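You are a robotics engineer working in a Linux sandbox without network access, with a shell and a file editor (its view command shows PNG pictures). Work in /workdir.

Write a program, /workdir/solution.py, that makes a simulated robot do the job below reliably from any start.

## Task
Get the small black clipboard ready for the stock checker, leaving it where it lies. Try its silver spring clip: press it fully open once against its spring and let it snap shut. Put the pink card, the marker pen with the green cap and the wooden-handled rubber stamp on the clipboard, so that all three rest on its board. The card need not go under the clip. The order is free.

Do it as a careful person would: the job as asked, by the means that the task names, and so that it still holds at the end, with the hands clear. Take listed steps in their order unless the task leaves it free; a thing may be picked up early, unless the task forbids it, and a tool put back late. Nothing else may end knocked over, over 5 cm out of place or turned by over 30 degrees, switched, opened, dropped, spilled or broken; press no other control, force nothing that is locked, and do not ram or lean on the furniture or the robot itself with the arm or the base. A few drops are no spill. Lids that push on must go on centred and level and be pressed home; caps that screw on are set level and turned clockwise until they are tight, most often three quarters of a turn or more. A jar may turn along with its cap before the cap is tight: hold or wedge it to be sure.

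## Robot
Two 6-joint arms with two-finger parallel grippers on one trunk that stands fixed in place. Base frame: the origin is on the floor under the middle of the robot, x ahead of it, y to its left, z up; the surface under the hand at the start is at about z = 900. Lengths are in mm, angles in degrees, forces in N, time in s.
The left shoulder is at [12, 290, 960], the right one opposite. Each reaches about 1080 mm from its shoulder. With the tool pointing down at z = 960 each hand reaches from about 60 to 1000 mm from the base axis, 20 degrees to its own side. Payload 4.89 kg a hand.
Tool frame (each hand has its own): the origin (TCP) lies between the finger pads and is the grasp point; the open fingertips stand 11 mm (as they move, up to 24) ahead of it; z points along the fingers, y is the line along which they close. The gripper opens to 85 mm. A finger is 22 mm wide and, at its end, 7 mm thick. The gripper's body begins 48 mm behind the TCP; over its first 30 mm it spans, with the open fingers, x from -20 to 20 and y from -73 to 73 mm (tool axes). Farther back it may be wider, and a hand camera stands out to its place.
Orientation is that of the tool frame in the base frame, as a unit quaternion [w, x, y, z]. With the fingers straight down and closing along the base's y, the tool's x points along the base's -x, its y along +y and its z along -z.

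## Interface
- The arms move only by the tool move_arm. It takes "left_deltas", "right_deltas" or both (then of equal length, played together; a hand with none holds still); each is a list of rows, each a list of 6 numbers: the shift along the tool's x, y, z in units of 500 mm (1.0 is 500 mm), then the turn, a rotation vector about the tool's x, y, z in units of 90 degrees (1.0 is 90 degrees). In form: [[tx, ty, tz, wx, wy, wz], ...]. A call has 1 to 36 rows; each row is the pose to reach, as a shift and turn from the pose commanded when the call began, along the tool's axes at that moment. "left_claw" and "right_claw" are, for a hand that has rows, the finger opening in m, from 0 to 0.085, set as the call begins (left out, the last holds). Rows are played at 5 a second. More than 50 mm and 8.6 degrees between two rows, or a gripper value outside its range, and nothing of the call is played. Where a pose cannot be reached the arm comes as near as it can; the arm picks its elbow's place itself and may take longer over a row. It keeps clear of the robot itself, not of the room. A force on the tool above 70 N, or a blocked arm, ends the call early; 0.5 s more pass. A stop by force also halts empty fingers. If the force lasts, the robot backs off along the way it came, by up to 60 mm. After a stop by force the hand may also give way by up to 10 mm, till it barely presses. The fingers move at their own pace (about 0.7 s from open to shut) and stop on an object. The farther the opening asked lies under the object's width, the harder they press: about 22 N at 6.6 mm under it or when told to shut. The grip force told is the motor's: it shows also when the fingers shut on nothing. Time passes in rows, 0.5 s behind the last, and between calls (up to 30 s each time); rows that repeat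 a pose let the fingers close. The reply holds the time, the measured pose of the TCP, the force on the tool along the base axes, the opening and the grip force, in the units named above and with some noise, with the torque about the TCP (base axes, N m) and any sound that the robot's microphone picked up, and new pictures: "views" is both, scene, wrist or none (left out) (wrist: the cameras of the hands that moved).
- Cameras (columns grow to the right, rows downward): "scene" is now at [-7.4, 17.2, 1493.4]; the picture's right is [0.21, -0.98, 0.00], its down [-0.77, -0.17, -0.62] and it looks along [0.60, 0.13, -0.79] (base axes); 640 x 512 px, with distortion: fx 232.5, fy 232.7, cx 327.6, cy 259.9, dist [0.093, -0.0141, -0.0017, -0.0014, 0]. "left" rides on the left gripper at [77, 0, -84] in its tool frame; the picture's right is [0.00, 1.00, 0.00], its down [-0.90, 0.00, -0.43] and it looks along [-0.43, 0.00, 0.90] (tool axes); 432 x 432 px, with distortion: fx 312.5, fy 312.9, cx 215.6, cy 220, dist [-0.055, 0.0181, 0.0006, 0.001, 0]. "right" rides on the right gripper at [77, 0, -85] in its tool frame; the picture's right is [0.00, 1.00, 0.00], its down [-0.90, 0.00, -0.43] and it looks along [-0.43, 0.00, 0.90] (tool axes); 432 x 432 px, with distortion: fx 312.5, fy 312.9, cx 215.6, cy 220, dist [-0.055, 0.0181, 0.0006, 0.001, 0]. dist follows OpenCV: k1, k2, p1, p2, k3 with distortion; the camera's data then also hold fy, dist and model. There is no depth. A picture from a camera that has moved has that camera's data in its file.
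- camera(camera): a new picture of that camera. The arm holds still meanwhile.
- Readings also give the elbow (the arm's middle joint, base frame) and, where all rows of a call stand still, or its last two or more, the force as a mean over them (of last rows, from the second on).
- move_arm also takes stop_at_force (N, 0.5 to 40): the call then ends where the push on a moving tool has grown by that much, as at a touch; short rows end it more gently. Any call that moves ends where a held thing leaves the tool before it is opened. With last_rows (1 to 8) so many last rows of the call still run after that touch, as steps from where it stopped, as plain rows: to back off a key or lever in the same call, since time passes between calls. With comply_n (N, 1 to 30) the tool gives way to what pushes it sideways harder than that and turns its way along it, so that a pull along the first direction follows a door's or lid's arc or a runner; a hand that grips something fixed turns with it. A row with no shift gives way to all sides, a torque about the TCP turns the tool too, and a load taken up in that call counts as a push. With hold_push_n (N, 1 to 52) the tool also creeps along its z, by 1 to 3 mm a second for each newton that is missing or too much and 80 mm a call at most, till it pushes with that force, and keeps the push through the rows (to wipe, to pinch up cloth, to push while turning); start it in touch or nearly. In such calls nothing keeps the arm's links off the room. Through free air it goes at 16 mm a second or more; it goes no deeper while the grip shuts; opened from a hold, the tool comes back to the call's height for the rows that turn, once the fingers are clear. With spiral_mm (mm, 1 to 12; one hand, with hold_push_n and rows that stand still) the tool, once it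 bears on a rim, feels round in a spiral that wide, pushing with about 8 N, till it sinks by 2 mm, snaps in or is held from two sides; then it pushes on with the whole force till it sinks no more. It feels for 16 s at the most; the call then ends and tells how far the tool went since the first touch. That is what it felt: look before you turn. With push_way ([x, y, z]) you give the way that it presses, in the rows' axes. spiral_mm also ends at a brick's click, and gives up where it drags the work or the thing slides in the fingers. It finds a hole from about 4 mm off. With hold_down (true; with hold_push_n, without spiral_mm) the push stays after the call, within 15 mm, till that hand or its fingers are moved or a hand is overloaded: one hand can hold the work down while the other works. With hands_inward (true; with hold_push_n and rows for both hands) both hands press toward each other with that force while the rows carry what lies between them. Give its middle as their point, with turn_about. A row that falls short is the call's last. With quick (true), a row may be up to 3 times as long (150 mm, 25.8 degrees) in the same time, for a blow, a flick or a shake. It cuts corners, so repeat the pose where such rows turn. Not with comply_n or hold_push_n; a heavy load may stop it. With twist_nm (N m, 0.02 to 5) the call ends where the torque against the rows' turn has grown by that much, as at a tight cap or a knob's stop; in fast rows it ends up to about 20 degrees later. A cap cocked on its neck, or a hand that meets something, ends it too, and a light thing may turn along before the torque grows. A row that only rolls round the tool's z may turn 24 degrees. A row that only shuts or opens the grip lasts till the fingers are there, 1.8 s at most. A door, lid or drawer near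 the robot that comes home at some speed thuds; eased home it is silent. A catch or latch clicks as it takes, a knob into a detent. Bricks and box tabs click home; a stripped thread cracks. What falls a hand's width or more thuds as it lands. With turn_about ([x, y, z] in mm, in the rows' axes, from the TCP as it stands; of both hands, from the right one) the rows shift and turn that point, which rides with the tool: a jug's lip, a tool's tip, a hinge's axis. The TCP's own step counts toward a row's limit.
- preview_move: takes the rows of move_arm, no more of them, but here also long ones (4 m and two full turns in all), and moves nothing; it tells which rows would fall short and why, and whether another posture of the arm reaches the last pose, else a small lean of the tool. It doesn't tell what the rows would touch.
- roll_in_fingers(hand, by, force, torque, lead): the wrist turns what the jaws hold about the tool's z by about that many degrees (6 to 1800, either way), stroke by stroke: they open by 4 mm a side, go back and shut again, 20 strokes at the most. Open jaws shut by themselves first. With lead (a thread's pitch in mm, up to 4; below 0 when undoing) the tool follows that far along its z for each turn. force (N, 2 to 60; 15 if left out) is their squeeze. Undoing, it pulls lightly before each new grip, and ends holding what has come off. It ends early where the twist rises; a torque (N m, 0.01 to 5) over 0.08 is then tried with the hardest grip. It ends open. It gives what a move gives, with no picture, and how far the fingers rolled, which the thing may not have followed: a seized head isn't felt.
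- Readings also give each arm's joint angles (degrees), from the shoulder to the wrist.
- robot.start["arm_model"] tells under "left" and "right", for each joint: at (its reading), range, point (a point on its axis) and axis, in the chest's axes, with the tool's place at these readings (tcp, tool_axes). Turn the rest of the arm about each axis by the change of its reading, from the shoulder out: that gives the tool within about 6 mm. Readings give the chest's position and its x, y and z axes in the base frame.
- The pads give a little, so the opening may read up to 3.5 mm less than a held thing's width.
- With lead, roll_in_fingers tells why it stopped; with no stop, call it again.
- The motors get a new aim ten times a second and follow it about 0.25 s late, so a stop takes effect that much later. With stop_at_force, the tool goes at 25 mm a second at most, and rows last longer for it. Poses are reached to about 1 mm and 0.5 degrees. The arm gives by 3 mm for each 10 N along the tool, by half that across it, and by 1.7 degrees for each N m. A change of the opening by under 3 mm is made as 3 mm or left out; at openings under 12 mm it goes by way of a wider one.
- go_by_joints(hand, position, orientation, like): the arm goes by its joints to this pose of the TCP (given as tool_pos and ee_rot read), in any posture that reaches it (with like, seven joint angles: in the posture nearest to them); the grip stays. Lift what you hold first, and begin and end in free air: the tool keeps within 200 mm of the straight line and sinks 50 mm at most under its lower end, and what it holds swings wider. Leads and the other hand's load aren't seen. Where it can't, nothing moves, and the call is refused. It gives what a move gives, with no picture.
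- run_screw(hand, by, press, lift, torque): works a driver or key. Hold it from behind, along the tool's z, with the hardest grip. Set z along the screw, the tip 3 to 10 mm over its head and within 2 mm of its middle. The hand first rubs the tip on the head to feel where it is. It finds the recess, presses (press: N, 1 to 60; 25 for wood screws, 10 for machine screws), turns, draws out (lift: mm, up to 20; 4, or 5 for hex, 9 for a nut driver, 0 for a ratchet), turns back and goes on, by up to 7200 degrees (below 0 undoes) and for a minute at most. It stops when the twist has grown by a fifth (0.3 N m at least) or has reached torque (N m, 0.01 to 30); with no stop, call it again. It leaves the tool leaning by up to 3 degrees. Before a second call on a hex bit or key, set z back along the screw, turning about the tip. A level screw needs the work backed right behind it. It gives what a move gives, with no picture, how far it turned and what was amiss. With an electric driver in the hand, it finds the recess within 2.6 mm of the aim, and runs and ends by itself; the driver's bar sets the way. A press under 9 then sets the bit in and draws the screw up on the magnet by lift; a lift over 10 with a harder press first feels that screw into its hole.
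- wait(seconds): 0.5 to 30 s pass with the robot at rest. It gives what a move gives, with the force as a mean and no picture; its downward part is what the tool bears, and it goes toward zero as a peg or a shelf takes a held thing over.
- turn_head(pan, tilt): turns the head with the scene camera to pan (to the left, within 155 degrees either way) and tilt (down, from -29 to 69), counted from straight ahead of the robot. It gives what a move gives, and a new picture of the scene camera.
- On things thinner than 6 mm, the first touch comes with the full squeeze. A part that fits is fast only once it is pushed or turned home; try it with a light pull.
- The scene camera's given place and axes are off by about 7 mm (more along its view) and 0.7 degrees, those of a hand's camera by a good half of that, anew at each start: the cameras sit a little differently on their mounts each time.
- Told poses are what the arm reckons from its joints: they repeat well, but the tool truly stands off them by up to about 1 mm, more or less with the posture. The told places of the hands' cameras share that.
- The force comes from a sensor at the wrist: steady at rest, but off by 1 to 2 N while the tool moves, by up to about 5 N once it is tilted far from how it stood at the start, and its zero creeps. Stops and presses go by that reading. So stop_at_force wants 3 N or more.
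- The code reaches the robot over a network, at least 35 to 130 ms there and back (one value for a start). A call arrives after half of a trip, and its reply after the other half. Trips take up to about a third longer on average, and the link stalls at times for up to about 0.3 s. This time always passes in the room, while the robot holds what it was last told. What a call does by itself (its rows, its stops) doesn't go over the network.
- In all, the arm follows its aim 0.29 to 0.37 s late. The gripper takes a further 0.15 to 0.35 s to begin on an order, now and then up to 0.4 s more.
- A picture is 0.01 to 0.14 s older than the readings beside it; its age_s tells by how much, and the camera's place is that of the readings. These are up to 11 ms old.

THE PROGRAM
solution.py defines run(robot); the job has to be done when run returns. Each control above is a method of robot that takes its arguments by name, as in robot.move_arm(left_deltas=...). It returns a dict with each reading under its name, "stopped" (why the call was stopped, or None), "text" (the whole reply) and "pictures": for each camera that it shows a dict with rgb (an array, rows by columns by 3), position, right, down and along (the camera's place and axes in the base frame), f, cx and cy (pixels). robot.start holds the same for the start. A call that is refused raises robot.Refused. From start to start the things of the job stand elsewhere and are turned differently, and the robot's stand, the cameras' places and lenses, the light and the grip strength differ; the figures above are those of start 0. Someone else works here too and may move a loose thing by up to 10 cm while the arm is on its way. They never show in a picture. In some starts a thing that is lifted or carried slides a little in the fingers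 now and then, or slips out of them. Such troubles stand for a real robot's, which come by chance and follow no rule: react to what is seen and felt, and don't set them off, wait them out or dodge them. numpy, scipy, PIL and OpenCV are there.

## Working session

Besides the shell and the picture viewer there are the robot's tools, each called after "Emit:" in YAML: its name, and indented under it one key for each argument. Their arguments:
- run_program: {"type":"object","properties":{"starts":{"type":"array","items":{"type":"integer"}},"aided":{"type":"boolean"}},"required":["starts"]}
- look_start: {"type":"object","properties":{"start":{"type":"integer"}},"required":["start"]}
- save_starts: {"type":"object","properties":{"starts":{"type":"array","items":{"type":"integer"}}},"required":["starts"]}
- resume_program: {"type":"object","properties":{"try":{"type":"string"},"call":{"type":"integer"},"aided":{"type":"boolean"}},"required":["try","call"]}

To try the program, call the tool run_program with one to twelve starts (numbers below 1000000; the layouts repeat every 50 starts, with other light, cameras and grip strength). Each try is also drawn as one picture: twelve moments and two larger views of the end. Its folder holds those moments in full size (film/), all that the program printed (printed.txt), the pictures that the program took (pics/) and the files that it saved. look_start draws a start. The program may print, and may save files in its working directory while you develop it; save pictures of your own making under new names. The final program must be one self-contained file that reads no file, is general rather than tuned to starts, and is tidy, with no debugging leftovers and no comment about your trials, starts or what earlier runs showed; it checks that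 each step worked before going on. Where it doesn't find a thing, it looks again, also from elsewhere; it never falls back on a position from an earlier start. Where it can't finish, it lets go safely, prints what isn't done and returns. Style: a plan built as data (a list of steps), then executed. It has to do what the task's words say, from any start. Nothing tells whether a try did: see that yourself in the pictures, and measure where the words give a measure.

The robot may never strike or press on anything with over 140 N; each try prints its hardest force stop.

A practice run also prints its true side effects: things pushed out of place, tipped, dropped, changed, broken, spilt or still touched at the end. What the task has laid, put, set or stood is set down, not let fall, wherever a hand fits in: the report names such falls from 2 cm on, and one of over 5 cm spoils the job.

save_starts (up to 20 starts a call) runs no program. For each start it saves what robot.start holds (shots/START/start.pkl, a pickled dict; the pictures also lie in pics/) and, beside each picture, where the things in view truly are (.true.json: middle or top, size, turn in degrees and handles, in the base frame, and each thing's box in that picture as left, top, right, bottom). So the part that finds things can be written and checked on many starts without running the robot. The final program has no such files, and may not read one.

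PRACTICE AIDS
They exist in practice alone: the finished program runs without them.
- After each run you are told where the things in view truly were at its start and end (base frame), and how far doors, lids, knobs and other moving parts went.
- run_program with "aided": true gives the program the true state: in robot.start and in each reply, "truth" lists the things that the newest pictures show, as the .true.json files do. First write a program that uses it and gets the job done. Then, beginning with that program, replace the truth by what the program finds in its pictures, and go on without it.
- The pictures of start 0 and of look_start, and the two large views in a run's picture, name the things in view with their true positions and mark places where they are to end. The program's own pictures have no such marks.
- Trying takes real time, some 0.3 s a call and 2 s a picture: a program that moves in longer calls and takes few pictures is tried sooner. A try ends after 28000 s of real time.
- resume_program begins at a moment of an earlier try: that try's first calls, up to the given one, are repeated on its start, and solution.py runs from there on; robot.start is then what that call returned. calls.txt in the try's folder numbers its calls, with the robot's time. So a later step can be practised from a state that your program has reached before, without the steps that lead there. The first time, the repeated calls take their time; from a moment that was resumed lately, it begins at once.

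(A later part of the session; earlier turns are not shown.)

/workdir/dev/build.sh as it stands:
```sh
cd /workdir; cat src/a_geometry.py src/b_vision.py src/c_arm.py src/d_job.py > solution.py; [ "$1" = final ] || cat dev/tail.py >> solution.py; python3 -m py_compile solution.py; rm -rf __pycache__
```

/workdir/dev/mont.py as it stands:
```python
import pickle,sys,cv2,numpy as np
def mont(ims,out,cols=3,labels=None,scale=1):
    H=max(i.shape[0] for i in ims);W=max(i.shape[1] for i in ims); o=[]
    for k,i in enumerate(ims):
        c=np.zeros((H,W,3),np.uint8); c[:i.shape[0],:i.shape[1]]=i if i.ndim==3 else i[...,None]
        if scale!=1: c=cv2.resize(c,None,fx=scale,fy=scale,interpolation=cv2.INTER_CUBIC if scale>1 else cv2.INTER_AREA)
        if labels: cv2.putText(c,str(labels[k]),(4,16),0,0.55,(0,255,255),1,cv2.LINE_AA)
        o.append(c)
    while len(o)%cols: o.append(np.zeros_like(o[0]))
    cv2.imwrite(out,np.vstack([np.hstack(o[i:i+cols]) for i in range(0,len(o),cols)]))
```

```bash
cd /workdir && cat src/c_arm.py
```

```text
# ---------------------------------------------------------------- the arms

CAMERA_AT = np.array([77.0, 0.0, -84.5])        # a hand camera's place in tool axes
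SIGHT_LINE = turn(Y, -17) @ Z                   # its line of sight that passes well clear of the fingers
CLEAR_HEIGHT = BENCH + 165                      # the TCP travels no lower between tasks
JOINTS = [0, 1, 3, 4, 5, 6]                     # the readings that belong to real joints
WRIST_ON_TOP = [45, 0, 0, 130, 40, -135, -90]   # posture in which the right hand can lie level, low down


class Arm:
    """One arm with its gripper and camera. A pose is a pair: TCP position, tool axes."""

    def __init__(self, robot, side):
        self.robot, self.side, self.reading = robot, side, robot.start
        self.model = robot.start["arm_model"][side]
        self.chest = np.array(robot.start["chest position"])
        self.base = self.chest + self.model["point"][0]
        self.parking = np.array([400.0, 1.15 * self.base[1], 1160.0])
        self.mount, self.palette = np.zeros(6), Palette()
        self.look_limit = np.inf                # the greatest x at which the hand takes pictures
        self.holding = False

    def read(self, name):
        return self.reading[f"{self.side}_{name}"]

    @property
    def position(self):
        return np.array(self.read("tool_pos"), float)

    @property
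    def axes(self):
        w, x, y, z = self.read("ee_rot")
        return Rotation.from_quat([x, y, z, w]).as_matrix()

    @property
    def gap(self):
        return self.read("finger_gap")

    @property
    def lies_level(self):
        """Whether the wrist is turned over, as in WRIST_ON_TOP."""
        return self.read("joint angles")[5] < 0

    def outward(self, point):
        return bearing(point - self.base)

    def can_reach(self, *poses):
        """Whether the arm, in its usual posture, gets to these poses with some room to spare."""
        start, limits = np.array(self.model["at"], float), np.array(self.model["range"], float)[JOINTS]
        points, ways = self.chest + self.model["point"], np.array(self.model["axis"])

        def miss(angles, position, axes):
            place, frame = self.chest + self.model["tcp"], np.array(self.model["tool_axes"]).T
            for joint, angle in zip(JOINTS[::-1], angles[::-1]):
                swing = turn(ways[joint], angle - start[joint])
                place, frame = points[joint] + swing @ (place - points[joint]), swing @ frame
            return np.r_[place - position, 200 * (frame - axes).ravel()]

        spare = np.array([3, 3, 18, 3, 3, 3])
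        bounds = (limits[:, 0] + spare, limits[:, 1] - 3)
        seed = np.clip(start[JOINTS], bounds[0] + 1, bounds[1] - 1)
        return all(least_squares(miss, seed, bounds=bounds, args=pose, max_nfev=30).cost < 1 for pose in poses)

    def play(self, poses, gap=None, **options):
        """One call of move_arm, a row for each pose; gives the reason if it was stopped."""
        position, axes = self.position, self.axes
        options[f"{self.side}_deltas"] = [
            np.r_[(p - position) @ axes / 500, Rotation.from_matrix(axes.T @ a).as_rotvec(degrees=True) / 90].tolist()
            for p, a in poses]
        if gap is not None:
            options[f"{self.side}_claw"] = gap / 1000
        self.reading = self.robot.move_arm(**options)
        return self.reading["stopped"]

    def rows(self, poses, pace, spin):
        rows, position, axes = [], self.position, self.axes
        for goal, goal_axes in poses:
            swing = Rotation.from_matrix(axes.T @ goal_axes).as_rotvec(degrees=True)
            count = int(max(np.linalg.norm(goal - position) / pace, np.linalg.norm(swing) / spin)) + 1
            rows += [(position + (goal - position) * share, axes @ turn(swing, share))
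                     for share in np.arange(1, count + 1) / count]
            position, axes = goal, goal_axes
        return rows + rows[-1:]

    def move(self, *poses, pace=40, spin=7, gap=None, touch=None):
        """Go through the poses at `pace` mm a row. With `touch` (N), tell whether a touch ended the move."""
        rows = self.rows(poses, pace, spin)
        for first in range(0, len(rows), 36):
            batch = rows[first:first + 36]
            stopped = self.play(batch, gap, **({"stop_at_force": touch} if touch else {}))
            if stopped and touch and "as much as was asked" in stopped:
                return True
            if stopped and "left the tool" in stopped and not self.holding:
                return self.move(poses[-1], pace=pace, spin=spin, touch=touch)
            if self.holding and (self.gap < 1 or stopped and "left the tool" in stopped):
                self.holding = False
                raise Trouble("it slipped out of the fingers")
            if stopped:
                raise Trouble(f"the {self.side} arm was {stopped}")
            if np.linalg.norm(self.position - batch[-1][0]) > 10:
                raise Trouble(f"the {self.side} arm fell short")
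        return False

    def shift(self, offset, **options):
        return self.move((self.position + offset, self.axes), **options)

    def press(self, depth):
        """Aim this much lower; against something firm the arm's give turns that into a steady push."""
        stopped = self.play([(self.position - depth * Z, self.axes)] * 3)
        if stopped:
            raise Trouble(f"the {self.side} arm was {stopped}")

    def grip(self, gap):
        self.holding = False
        self.play([(self.position, self.axes)] * 6, gap)

    def rise(self):
        if self.position[2] < CLEAR_HEIGHT - 5:
            top = at_height(self.position, CLEAR_HEIGHT)
            inwards = -heading(self.outward(top))
            backs = [back for back in (0, 20, 40) if self.can_reach((top + back * inwards, self.axes))] + [60]
            self.move((top + backs[0] * inwards, self.axes), pace=25)

    def travel(self, position, axes, gap=None):
        """Go to a pose over everything on the bench, never turning the long way round."""
        self.rise()
        over = at_height(position, max(position[2], CLEAR_HEIGHT))
        poses = [(over, axes)]
        if np.dot(self.axes[:, 1], axes[:, 1]) < -0.5:
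            poses.insert(0, ((self.position + over) / 2, attitude(0, 20)))
        self.move(*poses, gap=gap)
        if position[2] < CLEAR_HEIGHT - 1 and self.move((position, axes), pace=10, touch=8):
            raise Trouble(f"the {self.side} hand met something on its way down")

    def park(self):
        if np.linalg.norm(self.position - self.parking) > 20:
            self.travel(self.parking, attitude(0), gap=85)

    def change_posture(self, position, axes, like):
        x, y, z, w = Rotation.from_matrix(axes).as_quat().tolist()
        self.reading = self.robot.go_by_joints(hand=self.side, position=position.tolist(),
                                               orientation=[w, x, y, z], like=list(like))
        if np.linalg.norm(self.position - position) > 12:
            raise Trouble(f"the {self.side} arm did not change its posture")

    def picture(self):
        hidden = [part @ self.axes.T + self.position for part in gripper_parts(self.gap)]
        return View(self.robot.camera(camera=self.side)["pictures"][self.side], self.palette, self.mount, hidden)

    def look_at(self, point, yaw, lean=-5, distance=260):
        """Picture of a point from the bearing yaw, with the tool leaned further if it must be to get there."""
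        outward = self.outward(point)
        for more, swing in product(range(0, 60, 10), (yaw, (yaw + outward) / 2)):
            axes = attitude(swing, lean + more)
            sight = axes @ SIGHT_LINE
            touching = point - axes @ CAMERA_AT
            pose = touching - sight * max(distance, (CLEAR_HEIGHT - touching[2]) / -sight[2]), axes
            if pose[0][0] < self.look_limit and self.can_reach(pose):
                self.travel(*pose, gap=85)
                return self.picture()
        raise OutOfSight(f"the {self.side} hand cannot look there")
```

```bash
cd /workdir && sed -n 1,330p src/d_job.py
```

```text
# ---------------------------------------------------------------- what is known of the bench

ALIKE = 0.5                     # the likeness from which a thing counts as seen


class Job:
    """The two arms, where things were last seen, and what is left to do."""

    def __init__(self, robot):
        self.robot, self.palette = robot, Palette()
        self.left, self.right = Arm(robot, "left"), Arm(robot, "right")
        self.edge = None        # a Spot on the bench's front edge, heading into the bench
        self.seen = {}          # thing -> Spot
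        self.views = []         # the two pictures in which a thing was last measured
        self.attempt = 0        # how often the present step has been tried before
        self.clip_tried, self.missing = False, [CARD, MARKER, STAMP]

    def take(self, arm):
        """Have the other arm make room for this one."""
        (self.left if arm is self.right else self.right).park()
        return arm

    def survey(self):
        self.left.park()
        self.right.park()
        return View(self.robot.turn_head(pan=0, tilt=42)["pictures"]["scene"], self.palette)

    def on_board(self, spot, margin=0):
        if CLIPBOARD not in self.seen:
            return False
        along, across, _ = self.seen[CLIPBOARD].local(spot.middle)
        return abs(along) < 100 - margin and abs(across) < 55 - margin

    def sightings(self, view, thing, around, radius, least, count=4):
        """Spots on the bench or the board where the view may show the thing, the best first."""
        found = []
        for likeness, spot in view.find(thing, BENCH, around, radius, count):
            if thing is not CLIPBOARD and self.on_board(spot):
                spot = fit([view], thing, replace(spot, z=BOARD_TOP))
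                likeness = view.likeness(thing, spot)
            if likeness > least and -15 < self.edge.local(spot.middle)[0] < 680:
                found.append((likeness, spot))
        return [spot for _, spot in sorted(found, key=lambda entry: -entry[0])]

    def places_to_look(self, thing):
        """Where it was last seen, then what the head makes out, then all over the bench."""
        if thing in self.seen:
            yield self.seen[thing].middle
        middle = np.array([self.edge.x + 320, 0, BENCH])
        for spot in self.sightings(self.survey(), thing, middle, 620, 0.3, 12)[:4]:
            yield spot.middle
        for y, depth in product((400, 150, -100, -350), (110, 330, 520)):
            yield np.array([self.edge.x + depth, y, BENCH])

    def look_for(self, thing, point, arm=None):
        """Measure a thing that lies near the point, in two hand pictures from different sides."""
        if arm is None or abs(point[1] - arm.base[1]) > 680:
            arm = self.left if point[1] > 0 else self.right
        self.take(arm)
        for _ in range(3):
            yaw = 0 if thing is CLIPBOARD else np.clip(arm.outward(point), -30, 30)
            try:
                first = arm.look_at(point, yaw + 25)
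                found = self.sightings(first, thing, point, 220, ALIKE - 0.1)
                if not found:
                    break
                point, aimed = found[0].middle, apart(found[0].middle, point) < 60
                if aimed:
                    self.views = [first, arm.look_at(point, yaw - 25, lean=15)]
                    spot = self.measure(thing, found[0])
                    if spot:
                        return spot
            except OutOfSight:
                break
        return None

    def measure(self, thing, guess):
        """The spot on which the last two views agree, if there is one; it may lie on top of something low."""
        spot = fit(self.views, thing, guess)
        if thing not in (CARD, CLIPBOARD):
            free = fit(self.views, thing, spot, free_height=True)
            spot = free if 12 < free.z - spot.z < 40 else spot
        if min(view.likeness(thing, spot) for view in self.views) < ALIKE:
            return None
        self.seen[thing] = spot
        return spot

    def locate(self, thing, arm=None):
        for point in self.places_to_look(thing):
            spot = self.look_for(thing, point, arm)
            if spot:
                return spot
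        self.seen.pop(thing, None)
        raise Trouble(f"the {thing.name} is nowhere to be seen")

    def confirm(self, arm, thing, spot, tolerance):
        """One more picture from where the hand is now: the thing must still be at its spot."""
        view = arm.picture()
        now = fit([view], thing, spot)
        if apart(now.middle, spot.middle) > tolerance or view.likeness(thing, now) < ALIKE - 0.15:
            raise Trouble(f"the {thing.name} is no longer where it was")
        return replace(now, yaw=spot.yaw + wrap(now.yaw - spot.yaw, thing.period))

    def free_spot(self, arm, wish, room, stray):
        """The point within `stray` mm of `wish` that best combines being near with `room` mm of bare bench."""
        view = self.take(arm).look_at(wish, arm.outward(wish) / 2, distance=380)
        points = grid(wish, 240, 4, BENCH)
        bare = np.maximum(view.sample("bench", points), view.sample("pink", points))
        bare = (cv2.medianBlur(bare, 5) > 0.4) & (self.edge.local(points)[..., 0] > 0)
        space = 4 * cv2.distanceTransform(np.pad(bare, 1).astype(np.uint8), cv2.DIST_L2, 5)[1:-1, 1:-1]
        distance = np.linalg.norm(points - wish, axis=-1)
        merit = np.where(distance < stray, 10 * np.minimum(space, room) - distance, -np.inf)
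        best = np.unravel_index(np.argmax(merit), merit.shape)
        if space[best] < 0.55 * room:
            raise Trouble("there is no free place on the bench")
        return points[best]

    def let_go(self):
        """After trouble: set down what is held, open the fingers and get both hands clear."""
        self.left.reading = self.right.reading = self.robot.wait(seconds=0.5)
        for arm in (self.left, self.right):
            if arm.holding:
                with suppress(Trouble, self.robot.Refused):
                    arm.shift((BENCH - arm.position[2]) * Z, pace=3, touch=4)
            with suppress(Trouble, self.robot.Refused):
                if 0.5 < arm.gap < 36 and arm.read("grasp_force") > 5:
                    arm.grip(arm.gap + 12)
                arm.holding = False
                if arm.lies_level:
                    arm.shift(-45 * heading(bearing(arm.axes[:, 2])), pace=10)
            with suppress(Trouble, self.robot.Refused):
                stand_wrist_up(self) if arm.lies_level else arm.rise()


# ---------------------------------------------------------------- getting one's bearings

def front_edge(view, guess, span):
    """The straight line near the guess where lit bench gives way to the dark below it."""
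    depths = np.arange(-span - 10, span + 70, 1.0)
    strip = np.stack(np.meshgrid(depths, np.arange(-150, 151, 6.0), [0.0], indexing="ij"), axis=-1)[:, :, 0]
    lines = []
    for yaw in np.arange(-10, 10.1, 0.5):
        points = guess.moved(yaw=yaw).place(strip)
        light, bench, seen = (view.sample(layer, points) for layer in ("light", "bench", "seen"))
        step = np.clip(light[8:] - light[:-8], -0.5, 1) * (seen[8:] * seen[:-8] > 0.99)
        behind = np.array([bench[row + 8:row + 68].mean() for row in range(len(step) - 60)])
        merit = step.mean(axis=1)[:len(behind)] * behind
        row = np.argmax(cv2.blur(merit, (1, 5)))
        lines.append((merit[row], guess.moved(yaw=yaw).moved(depths[row + 4])))
    merit, line = max(lines, key=lambda entry: entry[0])
    if merit < 0.1:
        raise Trouble("the bench's edge is not to be seen")
    return line


def find_edge(job):
    """Roughly with the head's camera, then closely with the right hand's."""
    rough = front_edge(job.survey(), Spot(450.0, 60.0 * job.attempt - 150, BENCH), 200)
    view = job.right.look_at(rough.place([80, 0, 0]), 0, lean=-10, distance=300)
    job.edge = front_edge(view, rough, 70)
    job.left.look_limit = job.right.look_limit = job.edge.x + 410


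def learn_camera(job, side, thing):
    """Work out how a hand camera really sits, from pictures of one thing taken from many sides."""
    arm = getattr(job, side)
    spot = job.locate(thing, arm)
    views, outward = list(job.views), np.clip(arm.outward(spot.middle), -20, 20)
    for swing, lean, aside, distance in ((-80, -10, 0, 260), (-45, 20, 80, 260), (0, 0, 0, 400),
                                         (45, 20, -80, 260), (80, -10, 0, 260)):
        aim = spot.middle + aside * heading(outward + swing + 90)
        views.append(job.take(arm).look_at(aim, outward + swing, lean, distance))
    ends = np.array([[-40, 0, thing.blob[0][2]], [40, 0, thing.blob[0][2]]])
    fits = [(view, fit([view], thing, spot, free_height=thing is CARD)) for view in views]
    marks = [(view.shot, view.project(here.place(ends))) for view, here in fits if view.likeness(thing, here) > ALIKE]
    if len(marks) < 6:
        raise Trouble(f"the {thing.name} is missing from some pictures")

    def misses(values):
        points = spot.moved(values[6], values[7], 0, values[8]).place(ends)
        pixels = [Camera(shot, values[:6]).project(points) - mark for shot, mark in marks]
        return np.r_[np.ravel(pixels) / 0.5, values[:6] / [3, 3, 7, 0.3, 0.3, 0.3]]

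    result = least_squares(misses, np.zeros(9))
    if np.abs(result.fun[:-6]).max() > 12:
        raise Trouble(f"the pictures of the {thing.name} do not agree")
    arm.mount = result.x[:6]


def locate_board(job):
    board = job.locate(CLIPBOARD, job.right)
    if abs(board.yaw) > 60:
        raise Trouble("the board's open end does not face the robot")
    return board


# ---------------------------------------------------------------- the clip

def try_clip(job):
    """Push the clip's lever down to its stop with the shut fingers, then whip them away."""
    board = locate_board(job)
    arm, axes = job.take(job.right), attitude(board.yaw, 10)

    def fingers_at(height):
        return board.place([92, 0, height]) - axes @ [11, 0, fingertip(0)], axes

    arm.travel(*fingers_at(42), gap=0)
    touched = arm.move(fingers_at(20), pace=2, touch=3)
    top = arm.position[2]
    if not touched or not fingers_at(23)[0][2] < top < fingers_at(37)[0][2]:
        raise Trouble("the clip's lever is not where it was seen")
    arm.press(16)
    for _ in range(8):
        before = arm.position[2]
        arm.press(3)
        push, at_stop = arm.read("wrist_force")[2], before - arm.position[2] < 0.4
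        if at_stop and push > 22 or push > 45:
            break
    stroke = top - arm.position[2]
    arm.play([(arm.position - 120 * axes[:, 2], axes)] * 3, quick=True)
    if not (at_stop and 5 < stroke < 15):
        raise Trouble("the clip did not open fully")
    job.clip_tried = True


# ---------------------------------------------------------------- the card

OVERHANG = 40.0                 # how far the card is drawn out over the bench's edge
CARD_SLOT = (-56.0, -18.0)      # the card's middle on the board
PINCH_Y, PINCH_YAW = -140.0, 4.0                # here the level right hand passes clear of the trunk
TURNOVER = np.array([400.0, -200.0, 1120.0])    # here it has room to change its posture


def rubbing_path(start, end, yaw, swing):
    """Poses from start to end. A card turns only while it slides, so small loops lengthen the way as needed."""
    radius, way = 11, abs(swing) * 4
    loops = np.ceil(way / (2 * np.pi * radius)) if way > apart(start, end) + 10 else 0
    return [(start + share * (end - start) + radius * (X - heading(360 * loops * share)), attitude(yaw + share * swing))
            for share in np.linspace(0, 1, int(18 * loops) + 2)[1:]]


def slide_card(job, card, goal, gap, twist=0, ahead=0):
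    """Press two fingertips on the card, `ahead` of its middle and twisted against it, and draw it to the goal."""
    arm, axes = job.take(job.right), attitude(card.yaw + twist)
    touch = card.place([ahead, 0, CARD_THICKNESS + fingertip(gap)])
    arm.travel(touch + 45 * Z, axes, gap=gap)
    job.confirm(arm, CARD, card, 5)
    if not arm.move((touch + 12 * Z, axes), pace=5, touch=3) and not arm.move((touch - 15 * Z, axes), pace=2, touch=3):
        raise Trouble("the fingers did not meet the card")
    if arm.position[2] > touch[2] + 14:
        raise Trouble("the fingers met something above the card")
    arm.press(7)
    job.seen[CARD] = goal
    end = at_height(goal.place([ahead, 0, 0]), arm.position[2])
    arm.move(*rubbing_path(arm.position, end, card.yaw + twist, goal.yaw - card.yaw), pace=4.5, spin=2)
    arm.shift(30 * Z, pace=8)


def draw_card_out(job, card):
    """Bring the card to the bench's edge in front of the board, end on and partly over the edge."""
    edge = job.edge
    wish = edge.place([80, PINCH_Y - edge.y, 0])
    ready = Spot(*job.free_spot(job.right, wish, 76, 25), PINCH_YAW)
    goal = ready.moved(CARD_LENGTH / 2 - OVERHANG - edge.local(ready.middle)[0])
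    for _ in range(6):
        card = replace(card, yaw=goal.yaw + wrap(card.yaw - goal.yaw, 180))
        deep, aside, _ = goal.local(card.middle)
        askew = card.yaw - goal.yaw
        if -5 < deep < 10 and abs(aside) < 20 and abs(askew) < 5:
            return card
        if job.on_board(card.moved(CARD_LENGTH / 2)):
            slide_card(job, card, card.moved(-80), 45, ahead=-45)       # by the end that is off the board
        elif deep > 5 and abs(aside) < 25 and abs(askew) < deep / 5.5:
            slide_card(job, card, goal, 45, ahead=22)                   # by the part that stays on the bench
        else:
            slide_card(job, card, ready, 85, twist=-90 if askew > -15 else 90)      # with the best purchase
        card = job.locate(CARD, job.right)
    raise Trouble("the card would not come to the bench's edge")


def stand_wrist_up(job):
    """From the level posture back to the usual one."""
    arm = job.right
    arm.move((at_height(arm.position, BENCH + 150), arm.axes), (TURNOVER, attitude(0, 90, 90)), pace=30)
    arm.change_posture(TURNOVER + 50 * X, attitude(0), arm.model["at"])


def pinch_card(job, card):
    """Take the overhanging end by its faces, with the hand level."""
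    arm, axes = job.right, attitude(card.yaw, 90, 90)
    end = card.place([-CARD_LENGTH / 2, 0, CARD_THICKNESS / 2 + 0.5])
    before = end - 45 * axes[:, 2]
    arm.travel(TURNOVER + 50 * X, attitude(0), gap=24)
    arm.change_posture(TURNOVER, attitude(0, 90, 90), WRIST_ON_TOP)
    arm.move((at_height(before, BENCH + 150), axes), (before, axes), pace=25)
    if arm.move((end, axes), pace=4, touch=6):
        raise Trouble("the fingers met something before the card")
    arm.grip(0)
    if not 1 < arm.gap < 5:
        raise Trouble("the card is not between the fingers")
    arm.holding = True
    arm.move((end + 12 * Z, axes), pace=5)


def ease_card_down(job, slot):
    """Set the card's far end on the board, then lower the near end on the under finger and draw that away."""
    arm, gap = job.right, 18

    def tilted(pitch):
        return attitude(slot.yaw, 90 - pitch, 90)

    def far_end_at(along, height):
        return slot.place([CARD_LENGTH / 2 + along, 0, height]) - CARD_LENGTH * tilted(22)[:, 2], tilted(22)

    def under_tip_at(along, height, pitch):
        tip = slot.place([along - CARD_LENGTH / 2, 0, height])
        return tip - tilted(pitch) @ [0, -gap / 2, fingertip(gap)], tilted(pitch)

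    over_bench = at_height(arm.position + 75 * arm.axes[:, 2], far_end_at(0, 10)[0][2])
    try:
        arm.move((over_bench, attitude(bearing(arm.axes[:, 2]), 68, 90)), far_end_at(-125, 10), far_end_at(0, 10),
                 pace=15, spin=4)
    finally:
        job.seen[CARD] = Spot(*at_height(arm.position + 55 * arm.axes[:, 2], BENCH), slot.yaw)
    arm.move(far_end_at(0, 1.8), pace=3, touch=5)
    arm.grip(gap)
    arm.move(under_tip_at(19.5, 23, 30), under_tip_at(11.5, 12, 38), under_tip_at(5.5, 5, 46),
             under_tip_at(-2.5, 2, 48), under_tip_at(-20, 2, 48), pace=3, spin=2.5)
    arm.move(under_tip_at(-45, 40, 48), pace=15)
```

```bash
cd /workdir && sed -n 330,650p src/d_job.py; cat dev/tail.py dev/drop.py
```

```text
def lay_card(job):
    board = locate_board(job)

    def lies_well(card):
        return job.on_board(card) and board.local(card.middle)[0] > -80

    card = job.locate(CARD, job.right)
    if lies_well(card):
        return
    pinch_card(job, draw_card_out(job, card))
    ease_card_down(job, board.moved(*CARD_SLOT, BOARD_TOP - BENCH))
    stand_wrist_up(job)
    if not lies_well(job.locate(CARD, job.right)):
        raise Trouble("the card is not well on the board")


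# ---------------------------------------------------------------- the marker and the stamp

LANE = 110.0                    # things are carried across the bench this far behind its edge
RELAY = {MARKER: 60.0, STAMP: -95.0}    # where they change hands: so far left of the board's open end
MARKER_END = 40.0               # over the board the marker is held this far from its middle


@dataclass(frozen=True, eq=False)
class Hold:
    """A way to hold a thing, in the thing's own axes."""
    point: np.ndarray
    yaw: float
    lean: float
    width: float

    def pose(self, spot):
        return spot.place(self.point), attitude(spot.yaw + self.yaw, self.lean)

    def hover(self, spot):
        position, axes = self.pose(spot)
        return position - 60 * axes[:, 2], axes

    def workable(self, arm, *spots):
        return all(arm.can_reach(self.hover(spot), self.pose(spot), self.pose(spot.moved(up=40))) for spot in spots)

    def clutter(self, view, spot):
        """The share of the room for the fingers, on both sides of the thing, that is not bare bench."""
        sides = np.array([0, 3, 6, 9, 12, 20, 28, 36]) + self.width / 2 + 8
        beside = box((-12, -6, 0, 6, 12), np.r_[-sides, sides], [0]) @ turn(Z, self.yaw).T
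        return 1 - np.mean(view.sample("bench", spot.place(beside + at_height(self.point, 0))[None]))


def stamp_hold(yaw, lean):
    """By the knob, which lies well within the pads."""
    return Hold(KNOB_HEIGHT * Z - 3 * attitude(yaw, lean)[:, 2], yaw, lean, KNOB_WIDTH)


def marker_hold(marker, ahead):
    """Across the marker, `ahead` of its middle as the hand faces, the fingertips just clear of what it lies on."""
    yaw = 0 if abs(marker.yaw) < 125 else -180 * np.sign(marker.yaw)
    return Hold(ahead * heading(yaw) + (3.2 + fingertip(MARKER_WIDTH)) * Z, yaw, 0, MARKER_WIDTH)


def pick(job, arm, thing, spot, hold):
    """Take a thing, checking from just above it and again with the fingers round it that it is still there."""
    job.take(arm).travel(*hold.hover(spot), gap=hold.width + 20)
    spot = job.confirm(arm, thing, spot, 15)
    if arm.move(hold.hover(spot), hold.pose(spot), pace=5, touch=5):
        if np.linalg.norm(arm.position - hold.pose(spot)[0]) > 7:
            raise Trouble(f"the fingers met something on the way to the {thing.name}")
        arm.shift(3 * Z)
    job.confirm(arm, thing, spot, 6)
    arm.grip(0)
    if abs(arm.gap - hold.width) > 5:
        raise Trouble(f"the fingers did not get the {thing.name}")
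    arm.holding = True
    return spot


def carry(job, arm, thing, hold, route, clearance):
    """Take the held thing along the route, `clearance` above the bench, and set it down by feel at its end."""
    start, goal = route[0], route[-1]
    height = max(BENCH + clearance, start.z + 14)
    position, axes = hold.pose(goal)
    try:
        arm.move(hold.pose(replace(start, z=height)), pace=8)
        arm.move(*(hold.pose(replace(spot, z=height)) for spot in route[1:]), pace=22, spin=5)
        if not arm.move((position - 10 * Z, axes), pace=2, touch=5):
            raise Trouble(f"the {thing.name} did not come to rest")
    finally:
        job.seen[thing] = Spot(*at_height(arm.position, goal.z), goal.yaw)
    arm.grip(arm.gap + 12)
    job.seen[thing] = goal
    arm.shift(40 * Z, pace=8)
    arm.rise()


def front_of_board(job):
    """How far along the bench's edge the board's open end lies."""
    return job.edge.local(job.seen[CLIPBOARD].place([-100, 0, 0]))[1]


def way_to_lane(job, arm, start):
    """How far along the edge to join the lane, so that the way there leads over the barest bench."""
    depth, across, _ = job.edge.local(start.middle)
    if depth < LANE + 110:
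        return across
    view = arm.look_at(job.edge.place([(depth + LANE) / 2, across, 0]), 0, distance=380)

    def clutter(aside):
        strip = box(np.linspace(LANE + 80, depth - 25, 30), np.arange(-48, 49, 4), [0])
        strip[:, 1] += across + aside * (depth - strip[:, 0]) / (depth - LANE)
        return 1 - np.mean(view.sample("bench", job.edge.place(strip)[None])) + abs(aside) / 2000

    return across + min(range(-100, 151, 25), key=clutter)


def lane_route(job, start, joining, end):
    """From start to end by the lane along the front of the bench, where the thing is also turned."""
    leaving = job.edge.local(end.middle)[1]
    if apart(start.middle, end.middle) < 150:
        return [start, replace(start, yaw=(start.yaw + end.yaw) / 2), end]
    lane = [Spot(*job.edge.place([LANE, joining + share * (leaving - joining), 0]),
                 start.yaw + share * (end.yaw - start.yaw)) for share in (0, 0.45, 0.9)]
    return [start] + lane + [end]


def move_to_relay(job, thing, spot):
    """Set a thing down on bare bench in front of the clipboard, where the right hand can take it freely."""
    arm, above = job.left if spot.y > -150 else job.right, job.views[0]
    if thing is STAMP:
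        holds = [stamp_hold(arm.outward(spot.middle) - spot.yaw, lean) for lean in range(0, 60, 5)]
    else:
        holds = sorted((marker_hold(spot, ahead) for ahead in (0, 20, -20, 45, -45)),
                       key=lambda hold: hold.clutter(above, spot) + abs(hold.point[0]) / 300)
        holds = holds[max(job.attempt - 2, 0) % len(holds):]
    point = job.free_spot(arm, job.edge.place([100, front_of_board(job) + RELAY[thing], 0]), 80, 60)
    joining = way_to_lane(job, arm, spot)
    for hold in holds:
        goal = Spot(*point, arm.outward(point) - hold.yaw)
        if hold.workable(arm, spot, goal):
            spot = pick(job, arm, thing, spot, hold)
            carry(job, arm, thing, hold, lane_route(job, spot, joining, goal), 36)
            return job.locate(thing, job.right)
    raise Trouble(f"the {thing.name} is out of reach")


def stand_up(job, fallen):
    """Take the fallen stamp by its knob with the hand leaning one way, and set it down leaning the other."""
    def by_knob(knob, yaw, lean):
        return Hold(knob - 14 * attitude(yaw, lean)[:, 2], yaw, lean, KNOB_WIDTH)

    arms = sorted((job.left, job.right), key=lambda arm: apart(arm.base, fallen.middle))
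    point = job.free_spot(arms[0], job.edge.place([100, job.edge.local(fallen.middle)[1], 0]), 70, 200)
    for skew, arm, lean in product((0, 15, -15), arms, (45, 35)):
        lying, standing = by_knob(np.array([23, 0, 17.5]), skew, -lean), by_knob(KNOB_HEIGHT * Z, -90, 90 - lean)
        facing = np.clip(fallen.yaw + skew, arm.outward(point) - 30, arm.outward(point) + 30)
        over, goal = Spot(*point, facing - skew).moved(-23, 0, 30), Spot(*point, facing + 90)
        if lying.workable(arm, fallen, over) and standing.workable(arm, goal):
            fallen = pick(job, arm, FALLEN_STAMP, fallen, lying)
            over = replace(over, z=max(over.z, fallen.z + 14))
            try:
                halfway = Spot(*(at_height(fallen.middle, over.z) + over.middle) / 2, (fallen.yaw + over.yaw) / 2)
                arm.move(*map(lying.pose, (replace(fallen, z=over.z), halfway, over)), pace=12, spin=5)
            finally:
                job.seen[STAMP] = Spot(*at_height(arm.position, BENCH))
            return carry(job, arm, STAMP, standing, [goal, goal], 25)
    raise Trouble("the fallen stamp is out of reach")


def locate_stamp(job):
    """Where the stamp stands; if trouble has left it lying, it is stood up first."""
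    def best_support(thing, point):
        guesses = job.sightings(job.views[0], thing, point, 90, 0)[:2]
        fits = [fit(job.views, thing, guess) for guess in guesses]
        return max((sum(view.support(thing, spot) for view in job.views) for spot in fits), default=0)

    for point in job.places_to_look(STAMP):
        fallen = job.attempt and job.look_for(FALLEN_STAMP, point)
        if fallen and best_support(FALLEN_STAMP, fallen.middle) > best_support(STAMP, fallen.middle):
            stand_up(job, fallen)
            return job.locate(STAMP)
        standing = job.look_for(STAMP, point)
        if standing:
            return standing
    raise Trouble("the stamp is nowhere to be seen")


def bring_over(job, thing):
    """The left hand cannot reach the board: it brings a thing that lies on its side over to the right hand."""
    spot = locate_stamp(job) if thing is STAMP else job.locate(thing)
    if job.edge.local(spot.middle)[1] > front_of_board(job) + RELAY[thing] + 70 and not job.on_board(spot):
        return move_to_relay(job, thing, spot)
    return spot


def card_corner(job):
    """How far the card reaches along the board and to its left, or will once it lies there."""
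    board = job.seen[CLIPBOARD]
    card = job.seen[CARD] if CARD in job.seen and job.on_board(job.seen[CARD]) else board.moved(*CARD_SLOT)
    return board.local(card.place(CARD.parts[0][1])).max(axis=0)[:2]


def stamp_room(job):
    """From where to where along the board the stamp may stand: between card and clip, else wholly on the card."""
    far = card_corner(job)[0]
    return (max(far + 1, 0), JAW_EDGE) if JAW_EDGE - far > 31 else (far - 50, far - 2)


def slot_for(job, thing):
    """The thing's place on the board: the marker's is beside the card, the stamp's crosswise beyond it."""
    if thing is MARKER:
        return job.seen[CLIPBOARD].moved(-27, np.clip(card_corner(job)[1] + 12, 31, 37), BOARD_TOP - BENCH)
    return job.seen[CLIPBOARD].moved(np.mean(stamp_room(job)), -18, BOARD_TOP - BENCH, 90)


def well_placed(job, thing, spot):
    """In its slot; once that has been tried for three times, anywhere well on the board will do."""
    slot = slot_for(job, thing)
    along, across, _ = np.abs(slot.local(spot.middle))
    if thing is MARKER:
        in_slot = along < 12 and across < 4.5 and abs(wrap(spot.yaw - slot.yaw, 180)) < 5
    else:
        foot, (near, far) = job.seen[CLIPBOARD].local(spot.place(STAMP_PARTS[0]))[:, 0], stamp_room(job)
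        in_slot = along < 10 and near < foot.min() and foot.max() < far
    return in_slot or job.attempt >= 3 and job.on_board(spot, margin=12)


def board_hold(job, thing, spot):
    """The hold in which the thing can go into its slot with the hand clear of all around, and that slot."""
    slot = slot_for(job, thing)
    if thing is STAMP:
        return stamp_hold(0, 0), replace(slot, yaw=spot.yaw + wrap(slot.yaw - spot.yaw, 180))
    hold = marker_hold(spot, MARKER_END)
    return hold, replace(slot, yaw=slot.yaw - hold.yaw)


def put_on_board(job, thing):
    arm, spot = job.right, bring_over(job, thing)
    if well_placed(job, thing, spot):
        return
    hold, goal = board_hold(job, thing, spot)
    cramped = thing is MARKER and hold.clutter(job.views[0], spot) > 0.3
    if not job.on_board(spot) and (cramped or not hold.workable(arm, spot)):
        spot = move_to_relay(job, thing, spot)
    board = locate_board(job)
    hold, goal = board_hold(job, thing, spot)
    if not hold.workable(arm, spot, goal):
        raise Trouble(f"the {thing.name}'s place is out of reach")
    spot = pick(job, arm, thing, spot, hold)
    route = [spot, goal]
    if board.local(spot.middle)[0] < -130:
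        entry = Spot(*board.place([-185, board.local(goal.middle)[1], 0]), goal.yaw)
        route = lane_route(job, spot, job.edge.local(spot.middle)[1], entry) + [goal]
    carry(job, arm, thing, hold, route, 38 if thing is MARKER else 30)
    if not well_placed(job, thing, job.locate(thing, arm)):
        raise Trouble(f"the {thing.name} is not in its place on the board")


def check_board(job):
    """See that all three rest on the board, and put back any that does not."""
    def rests_on_board(thing):
        spot = job.measure(thing, job.seen[thing]) if thing in job.seen else None
        return spot is not None and job.on_board(spot, margin=8)

    locate_board(job)
    job.missing = [thing for thing in (CARD, MARKER, STAMP) if not rests_on_board(thing)]
    for thing in list(job.missing):
        lay_card(job) if thing is CARD else put_on_board(job, thing)
        job.missing.remove(thing)


# ---------------------------------------------------------------- the plan

@dataclass(frozen=True)
class Step:
    name: str
    action: object
    arguments: tuple = ()
    tries: int = 6
    vital: bool = False         # no later step can do without it


PLAN = [
    Step("find the bench's edge", find_edge, tries=3, vital=True),
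    Step("learn the left camera", learn_camera, ("left", MARKER), tries=3),
    Step("learn the right camera", learn_camera, ("right", CARD), tries=3),
    Step("find the clipboard", locate_board, tries=2, vital=True),
    Step("try the clip", try_clip, tries=3),
    Step("lay the card on the board", lay_card),
    Step("bring the stamp over", bring_over, (STAMP,)),
    Step("put the marker on the board", put_on_board, (MARKER,)),
    Step("put the stamp on the board", put_on_board, (STAMP,)),
    Step("check the board", check_board, tries=3),
]


def perform(job, step):
    for job.attempt in range(step.tries):
        try:
            step.action(job, *step.arguments)
            return True
        except (Trouble, job.robot.Refused) as trouble:
            print(f"{step.name}: {trouble}")
            job.let_go()
    return False


def run(robot):
    job = Job(robot)
    for step in PLAN:
        if not perform(job, step) and step.vital:
            break
    for arm in (job.left, job.right):
        with suppress(Trouble, robot.Refused):
            arm.park()
    undone = [f"the {thing.name} is not on the board" for thing in job.missing]
    undone += [] if job.clip_tried else ["the clip has not been tried"]
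    print("Not done: " + "; ".join(undone) if undone else "The clipboard is ready.")


# ======== development wrapper
import time as _t, traceback as _tb, pickle as _pk, builtins as _b
np.set_printoptions(precision=1, suppress=True, linewidth=200)
_LOG=open('log.txt','w')
def _log(*a): _b.print(*a,file=_LOG,flush=True)
def print(*a): _b.print(*a); _log('##',*a)
_TR={}
class _Spy:
    def __init__(s,r): s.r=r; s.start=r.start; s.Refused=r.Refused; s.n=0; s.clock=0; s.note(r.start)
    def note(s,rep):
        for t in rep.get('truth') or []:
            if t['centre'][1]<600: _TR[t['name']]=t
        s.clock=rep.get('clock',s.clock)
    def __getattr__(s,name):
        def f(**k):
            rep=getattr(s.r,name)(**k); s.n+=1; s.note(rep)
            heard=[l for l in rep['text'].split('\n') if 'heard' in l]
            if heard or (rep.get('stopped') and 'as was asked' not in rep['stopped']): _log('   !',s.n,s.clock,heard,(rep.get('stopped') or '')[:110])
            return rep
        return f
def _true(th):
    n={'card':'index card','clipboard':'small clipboard','marker':'marker pen'}.get(th.name,'rubber stamp'); t=_TR.get(n)
    if th.name=='fallen stamp': return None
    if not t: return None
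    c=np.array(t['centre'],float); z=t['foot_top_z'][0]
    if n=='marker pen':
        d=c-np.array(_TR['marker cap']['centre']); c=c-7.3*d/np.linalg.norm(d); return Spot(c[0],c[1],z,bearing(d))
    return Spot(c[0],c[1],z,t['yaw']+(90 if n=='small clipboard' else 0))
def _s(sp): return 'None' if sp is None else f'({sp.x:.1f},{sp.y:.1f},{sp.z:.1f},{sp.yaw:.1f})'
def _err(th,sp):
    t=_true(th)
    return '' if t is None or sp is None else f'err({sp.x-t.x:.1f},{sp.y-t.y:.1f},{sp.z-t.z:.1f},{wrap(sp.yaw-t.yaw,th.period):.1f})'
_R=[None]
_measure=Job.measure
def _m(s,th,g):
    sp=_measure(s,th,g); _log('  ',_R[0].n,'measure',th.name,_s(sp),[round(v.likeness(th,sp or g),2) for v in s.views],_err(th,sp)); return sp
Job.measure=_m
_fit=fit
def fit(views,th,sp,free_height=False):
    r=_fit(views,th,sp,free_height); who=__import__('sys')._getframe(1).f_code.co_name
    if who in('confirm',): _log('  ',_R[0].n,who,th.name,'d',(r.middle-sp.middle)[:2],round(wrap(r.yaw-sp.yaw,th.period),1),round(views[0].likeness(th,r),2),_err(th,r))
    return r
_ls=least_squares
def least_squares(f,x0,**k):
    r=_ls(f,x0,**k)
    if len(x0)==9: _log('   calib',np.round(r.x,2).tolist(),'n',len(r.fun),'max res',round(np.abs(r.fun[:-6]).max(),1))
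    return r
_fe=front_edge
def front_edge(*a):
    r=_fe(*a); _log('   edge',_s(r)); return r
_fs=Job.free_spot
def _f(s,*a,**k):
    r=_fs(s,*a,**k); _log('   free',a[1],r); return r
Job.free_spot=_f
_press=Arm.press
def _p(s,d):
    _press(s,d); _log('     press',d,s.position,s.read('wrist_force'))
Arm.press=_p
_grip=Arm.grip
def _g(s,d):
    _grip(s,d); _log('    ',_R[0].n,'grip',round(d),s.position,s.gap,s.read('grasp_force'))
Arm.grip=_g
_wl=way_to_lane
def way_to_lane(job,arm,st):
    r=_wl(job,arm,st); _log('   lane aside',round(r-job.edge.local(st.middle)[1])); return r
_cl=Hold.clutter
def _c(s,v,sp):
    r=_cl(s,v,sp); _log('   clutter',round(s.point[0]),round(r,2)); return r
Hold.clutter=_c
_perform=perform
def perform(job,step):
    _log(_R[0].n,_R[0].clock,step.name); return _perform(job,step)
_run=run
def run(robot):
    _R[0]=_Spy(robot)
    try: _run(_R[0])
    except Exception: _log(_tb.format_exc()); raise
    _log('end',_R[0].n,_R[0].clock,'cpu',round(_t.process_time()))
_carry=carry; _dropped=set()
def carry(job,arm,thing,hold,route,clearance):
    if thing not in _dropped and arm is job.left:
        _dropped.add(thing)
        key=int(_R[0].x0); dy=_DROPS[key][thing is MARKER]
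        y=dy+job.seen[CLIPBOARD].y+225
        a,b=route[1],route[3]; sh=(y-a.y)/(b.y-a.y)
        at=Spot(a.x,y,BENCH+clearance,a.yaw+sh*(b.yaw-a.yaw))
        arm.move(*(hold.pose(replace(s,z=BENCH+clearance)) for s in (route[0],route[1],at)),pace=22,spin=5)
        job.seen[thing]=replace(at,z=BENCH); arm.grip(arm.gap+25)
        raise Trouble('TEST dropped')
    return _carry(job,arm,thing,hold,route,clearance)
_DROPS={784:(182,136),828:(100,172),739:(62,26),695:(-8,100)}
_run2=run
def run(robot):
    _Spy.x0=[t for t in robot.start['truth'] if t['name']=='rubber stamp'][0]['centre'][0]
    _run2(robot)
PLAN=[PLAN[i] for i in (0,1,2,3,6,7,8)]
```

```bash
cd /workdir && sh dev/build.sh && ls runs | tr '\n' ' '; nproc; cat dev/last.py dev/lay.py dev/rv.py
```

```text
003_start0 004_start0 005_start0 006_start0 007_start0 008_start0 010_start0 011_start0 012_start0 013_start0 014_start0 015_start0 016_start11 016_start13 016_start20 016_start24 017_start20 018_start11 018_start16 018_start2 018_start20 018_start24 018_start5 018_start7 018_start9 019_start11 019_start24 019_start5 020_start16 020_start2 020_start5 020_start7 2
import sys,glob; sys.path.insert(0,'/workdir/dev')
from mont import *
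n=int(sys.argv[1]); k=int(sys.argv[2]); sc=float(sys.argv[3]); ds=[f'/workdir/runs/{n:03d}_start{s}' for s in sys.argv[4:]] or sorted(glob.glob(f'/workdir/runs/{n:03d}_*'))
fs=[]
for d in ds: fs+=sorted(glob.glob(d+'/pics/*right.png'))[-k:]
mont([cv2.imread(f) for f in fs],'/workdir/view/a.png',int(1300/(432*sc)),[f.split('/')[-3][9:]+':'+f.split('/')[-1][:3] for f in fs],sc)
import sys,json,glob; sys.path.insert(0,'/workdir/dev')
import numpy as np, cv2
from mont import mont
ns={}
exec(open('/workdir/src/a_geometry.py').read()+open('/workdir/src/b_vision.py').read(),ns)
globals().update(ns)
def shot(f):
    j=json.load(open(f[:-4]+'.json')); j=j.get('camera',j)
    j=dict(j); j['rgb']=cv2.imread(f)[...,::-1].copy()
    if 'fx' in j and 'f' not in j: j['f']=j['fx']
    return j
def run(n): return glob.glob(f'/workdir/runs/{n:03d}_*')[0]
def draw(v,th,sp,col=(0,255,0),im=None,s=2):
    if im is None: im=cv2.resize(v.shot['rgb'][...,::-1],None,fx=s,fy=s,interpolation=cv2.INTER_CUBIC)
    for _,p in th.parts:
        h=cv2.convexHull(np.round((v.project(sp.place(p))+.5)*s).astype(np.int32)); cv2.polylines(im,[h],True,col,1,cv2.LINE_AA)
    return im
import sys,re; sys.path.insert(0,'/workdir/dev')
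from lay import *
def views(n,s):
    d=f'/workdir/runs/{n:03d}_start{s}'; log=open(d+'/log.txt').read()
    c=[np.array(eval(m))[:6] for m in re.findall(r'calib (\[.*?\])',log)]
    m={'left':c[0],'right':c[-1]}; P={'left':Palette(),'right':Palette()}; V={}
    for f in sorted(glob.glob(d+'/pics/*t.png'))[2:]:
        k,cam=f.split('/')[-1][:-4].split('_'); v=View(shot(f),P[cam],m[cam]); v.cam=cam; V[k]=v
    return V
def g(v,k): return cv2.cvtColor((np.clip(v.layers[k],0,1)*255).astype(np.uint8),cv2.COLOR_GRAY2BGR)
```

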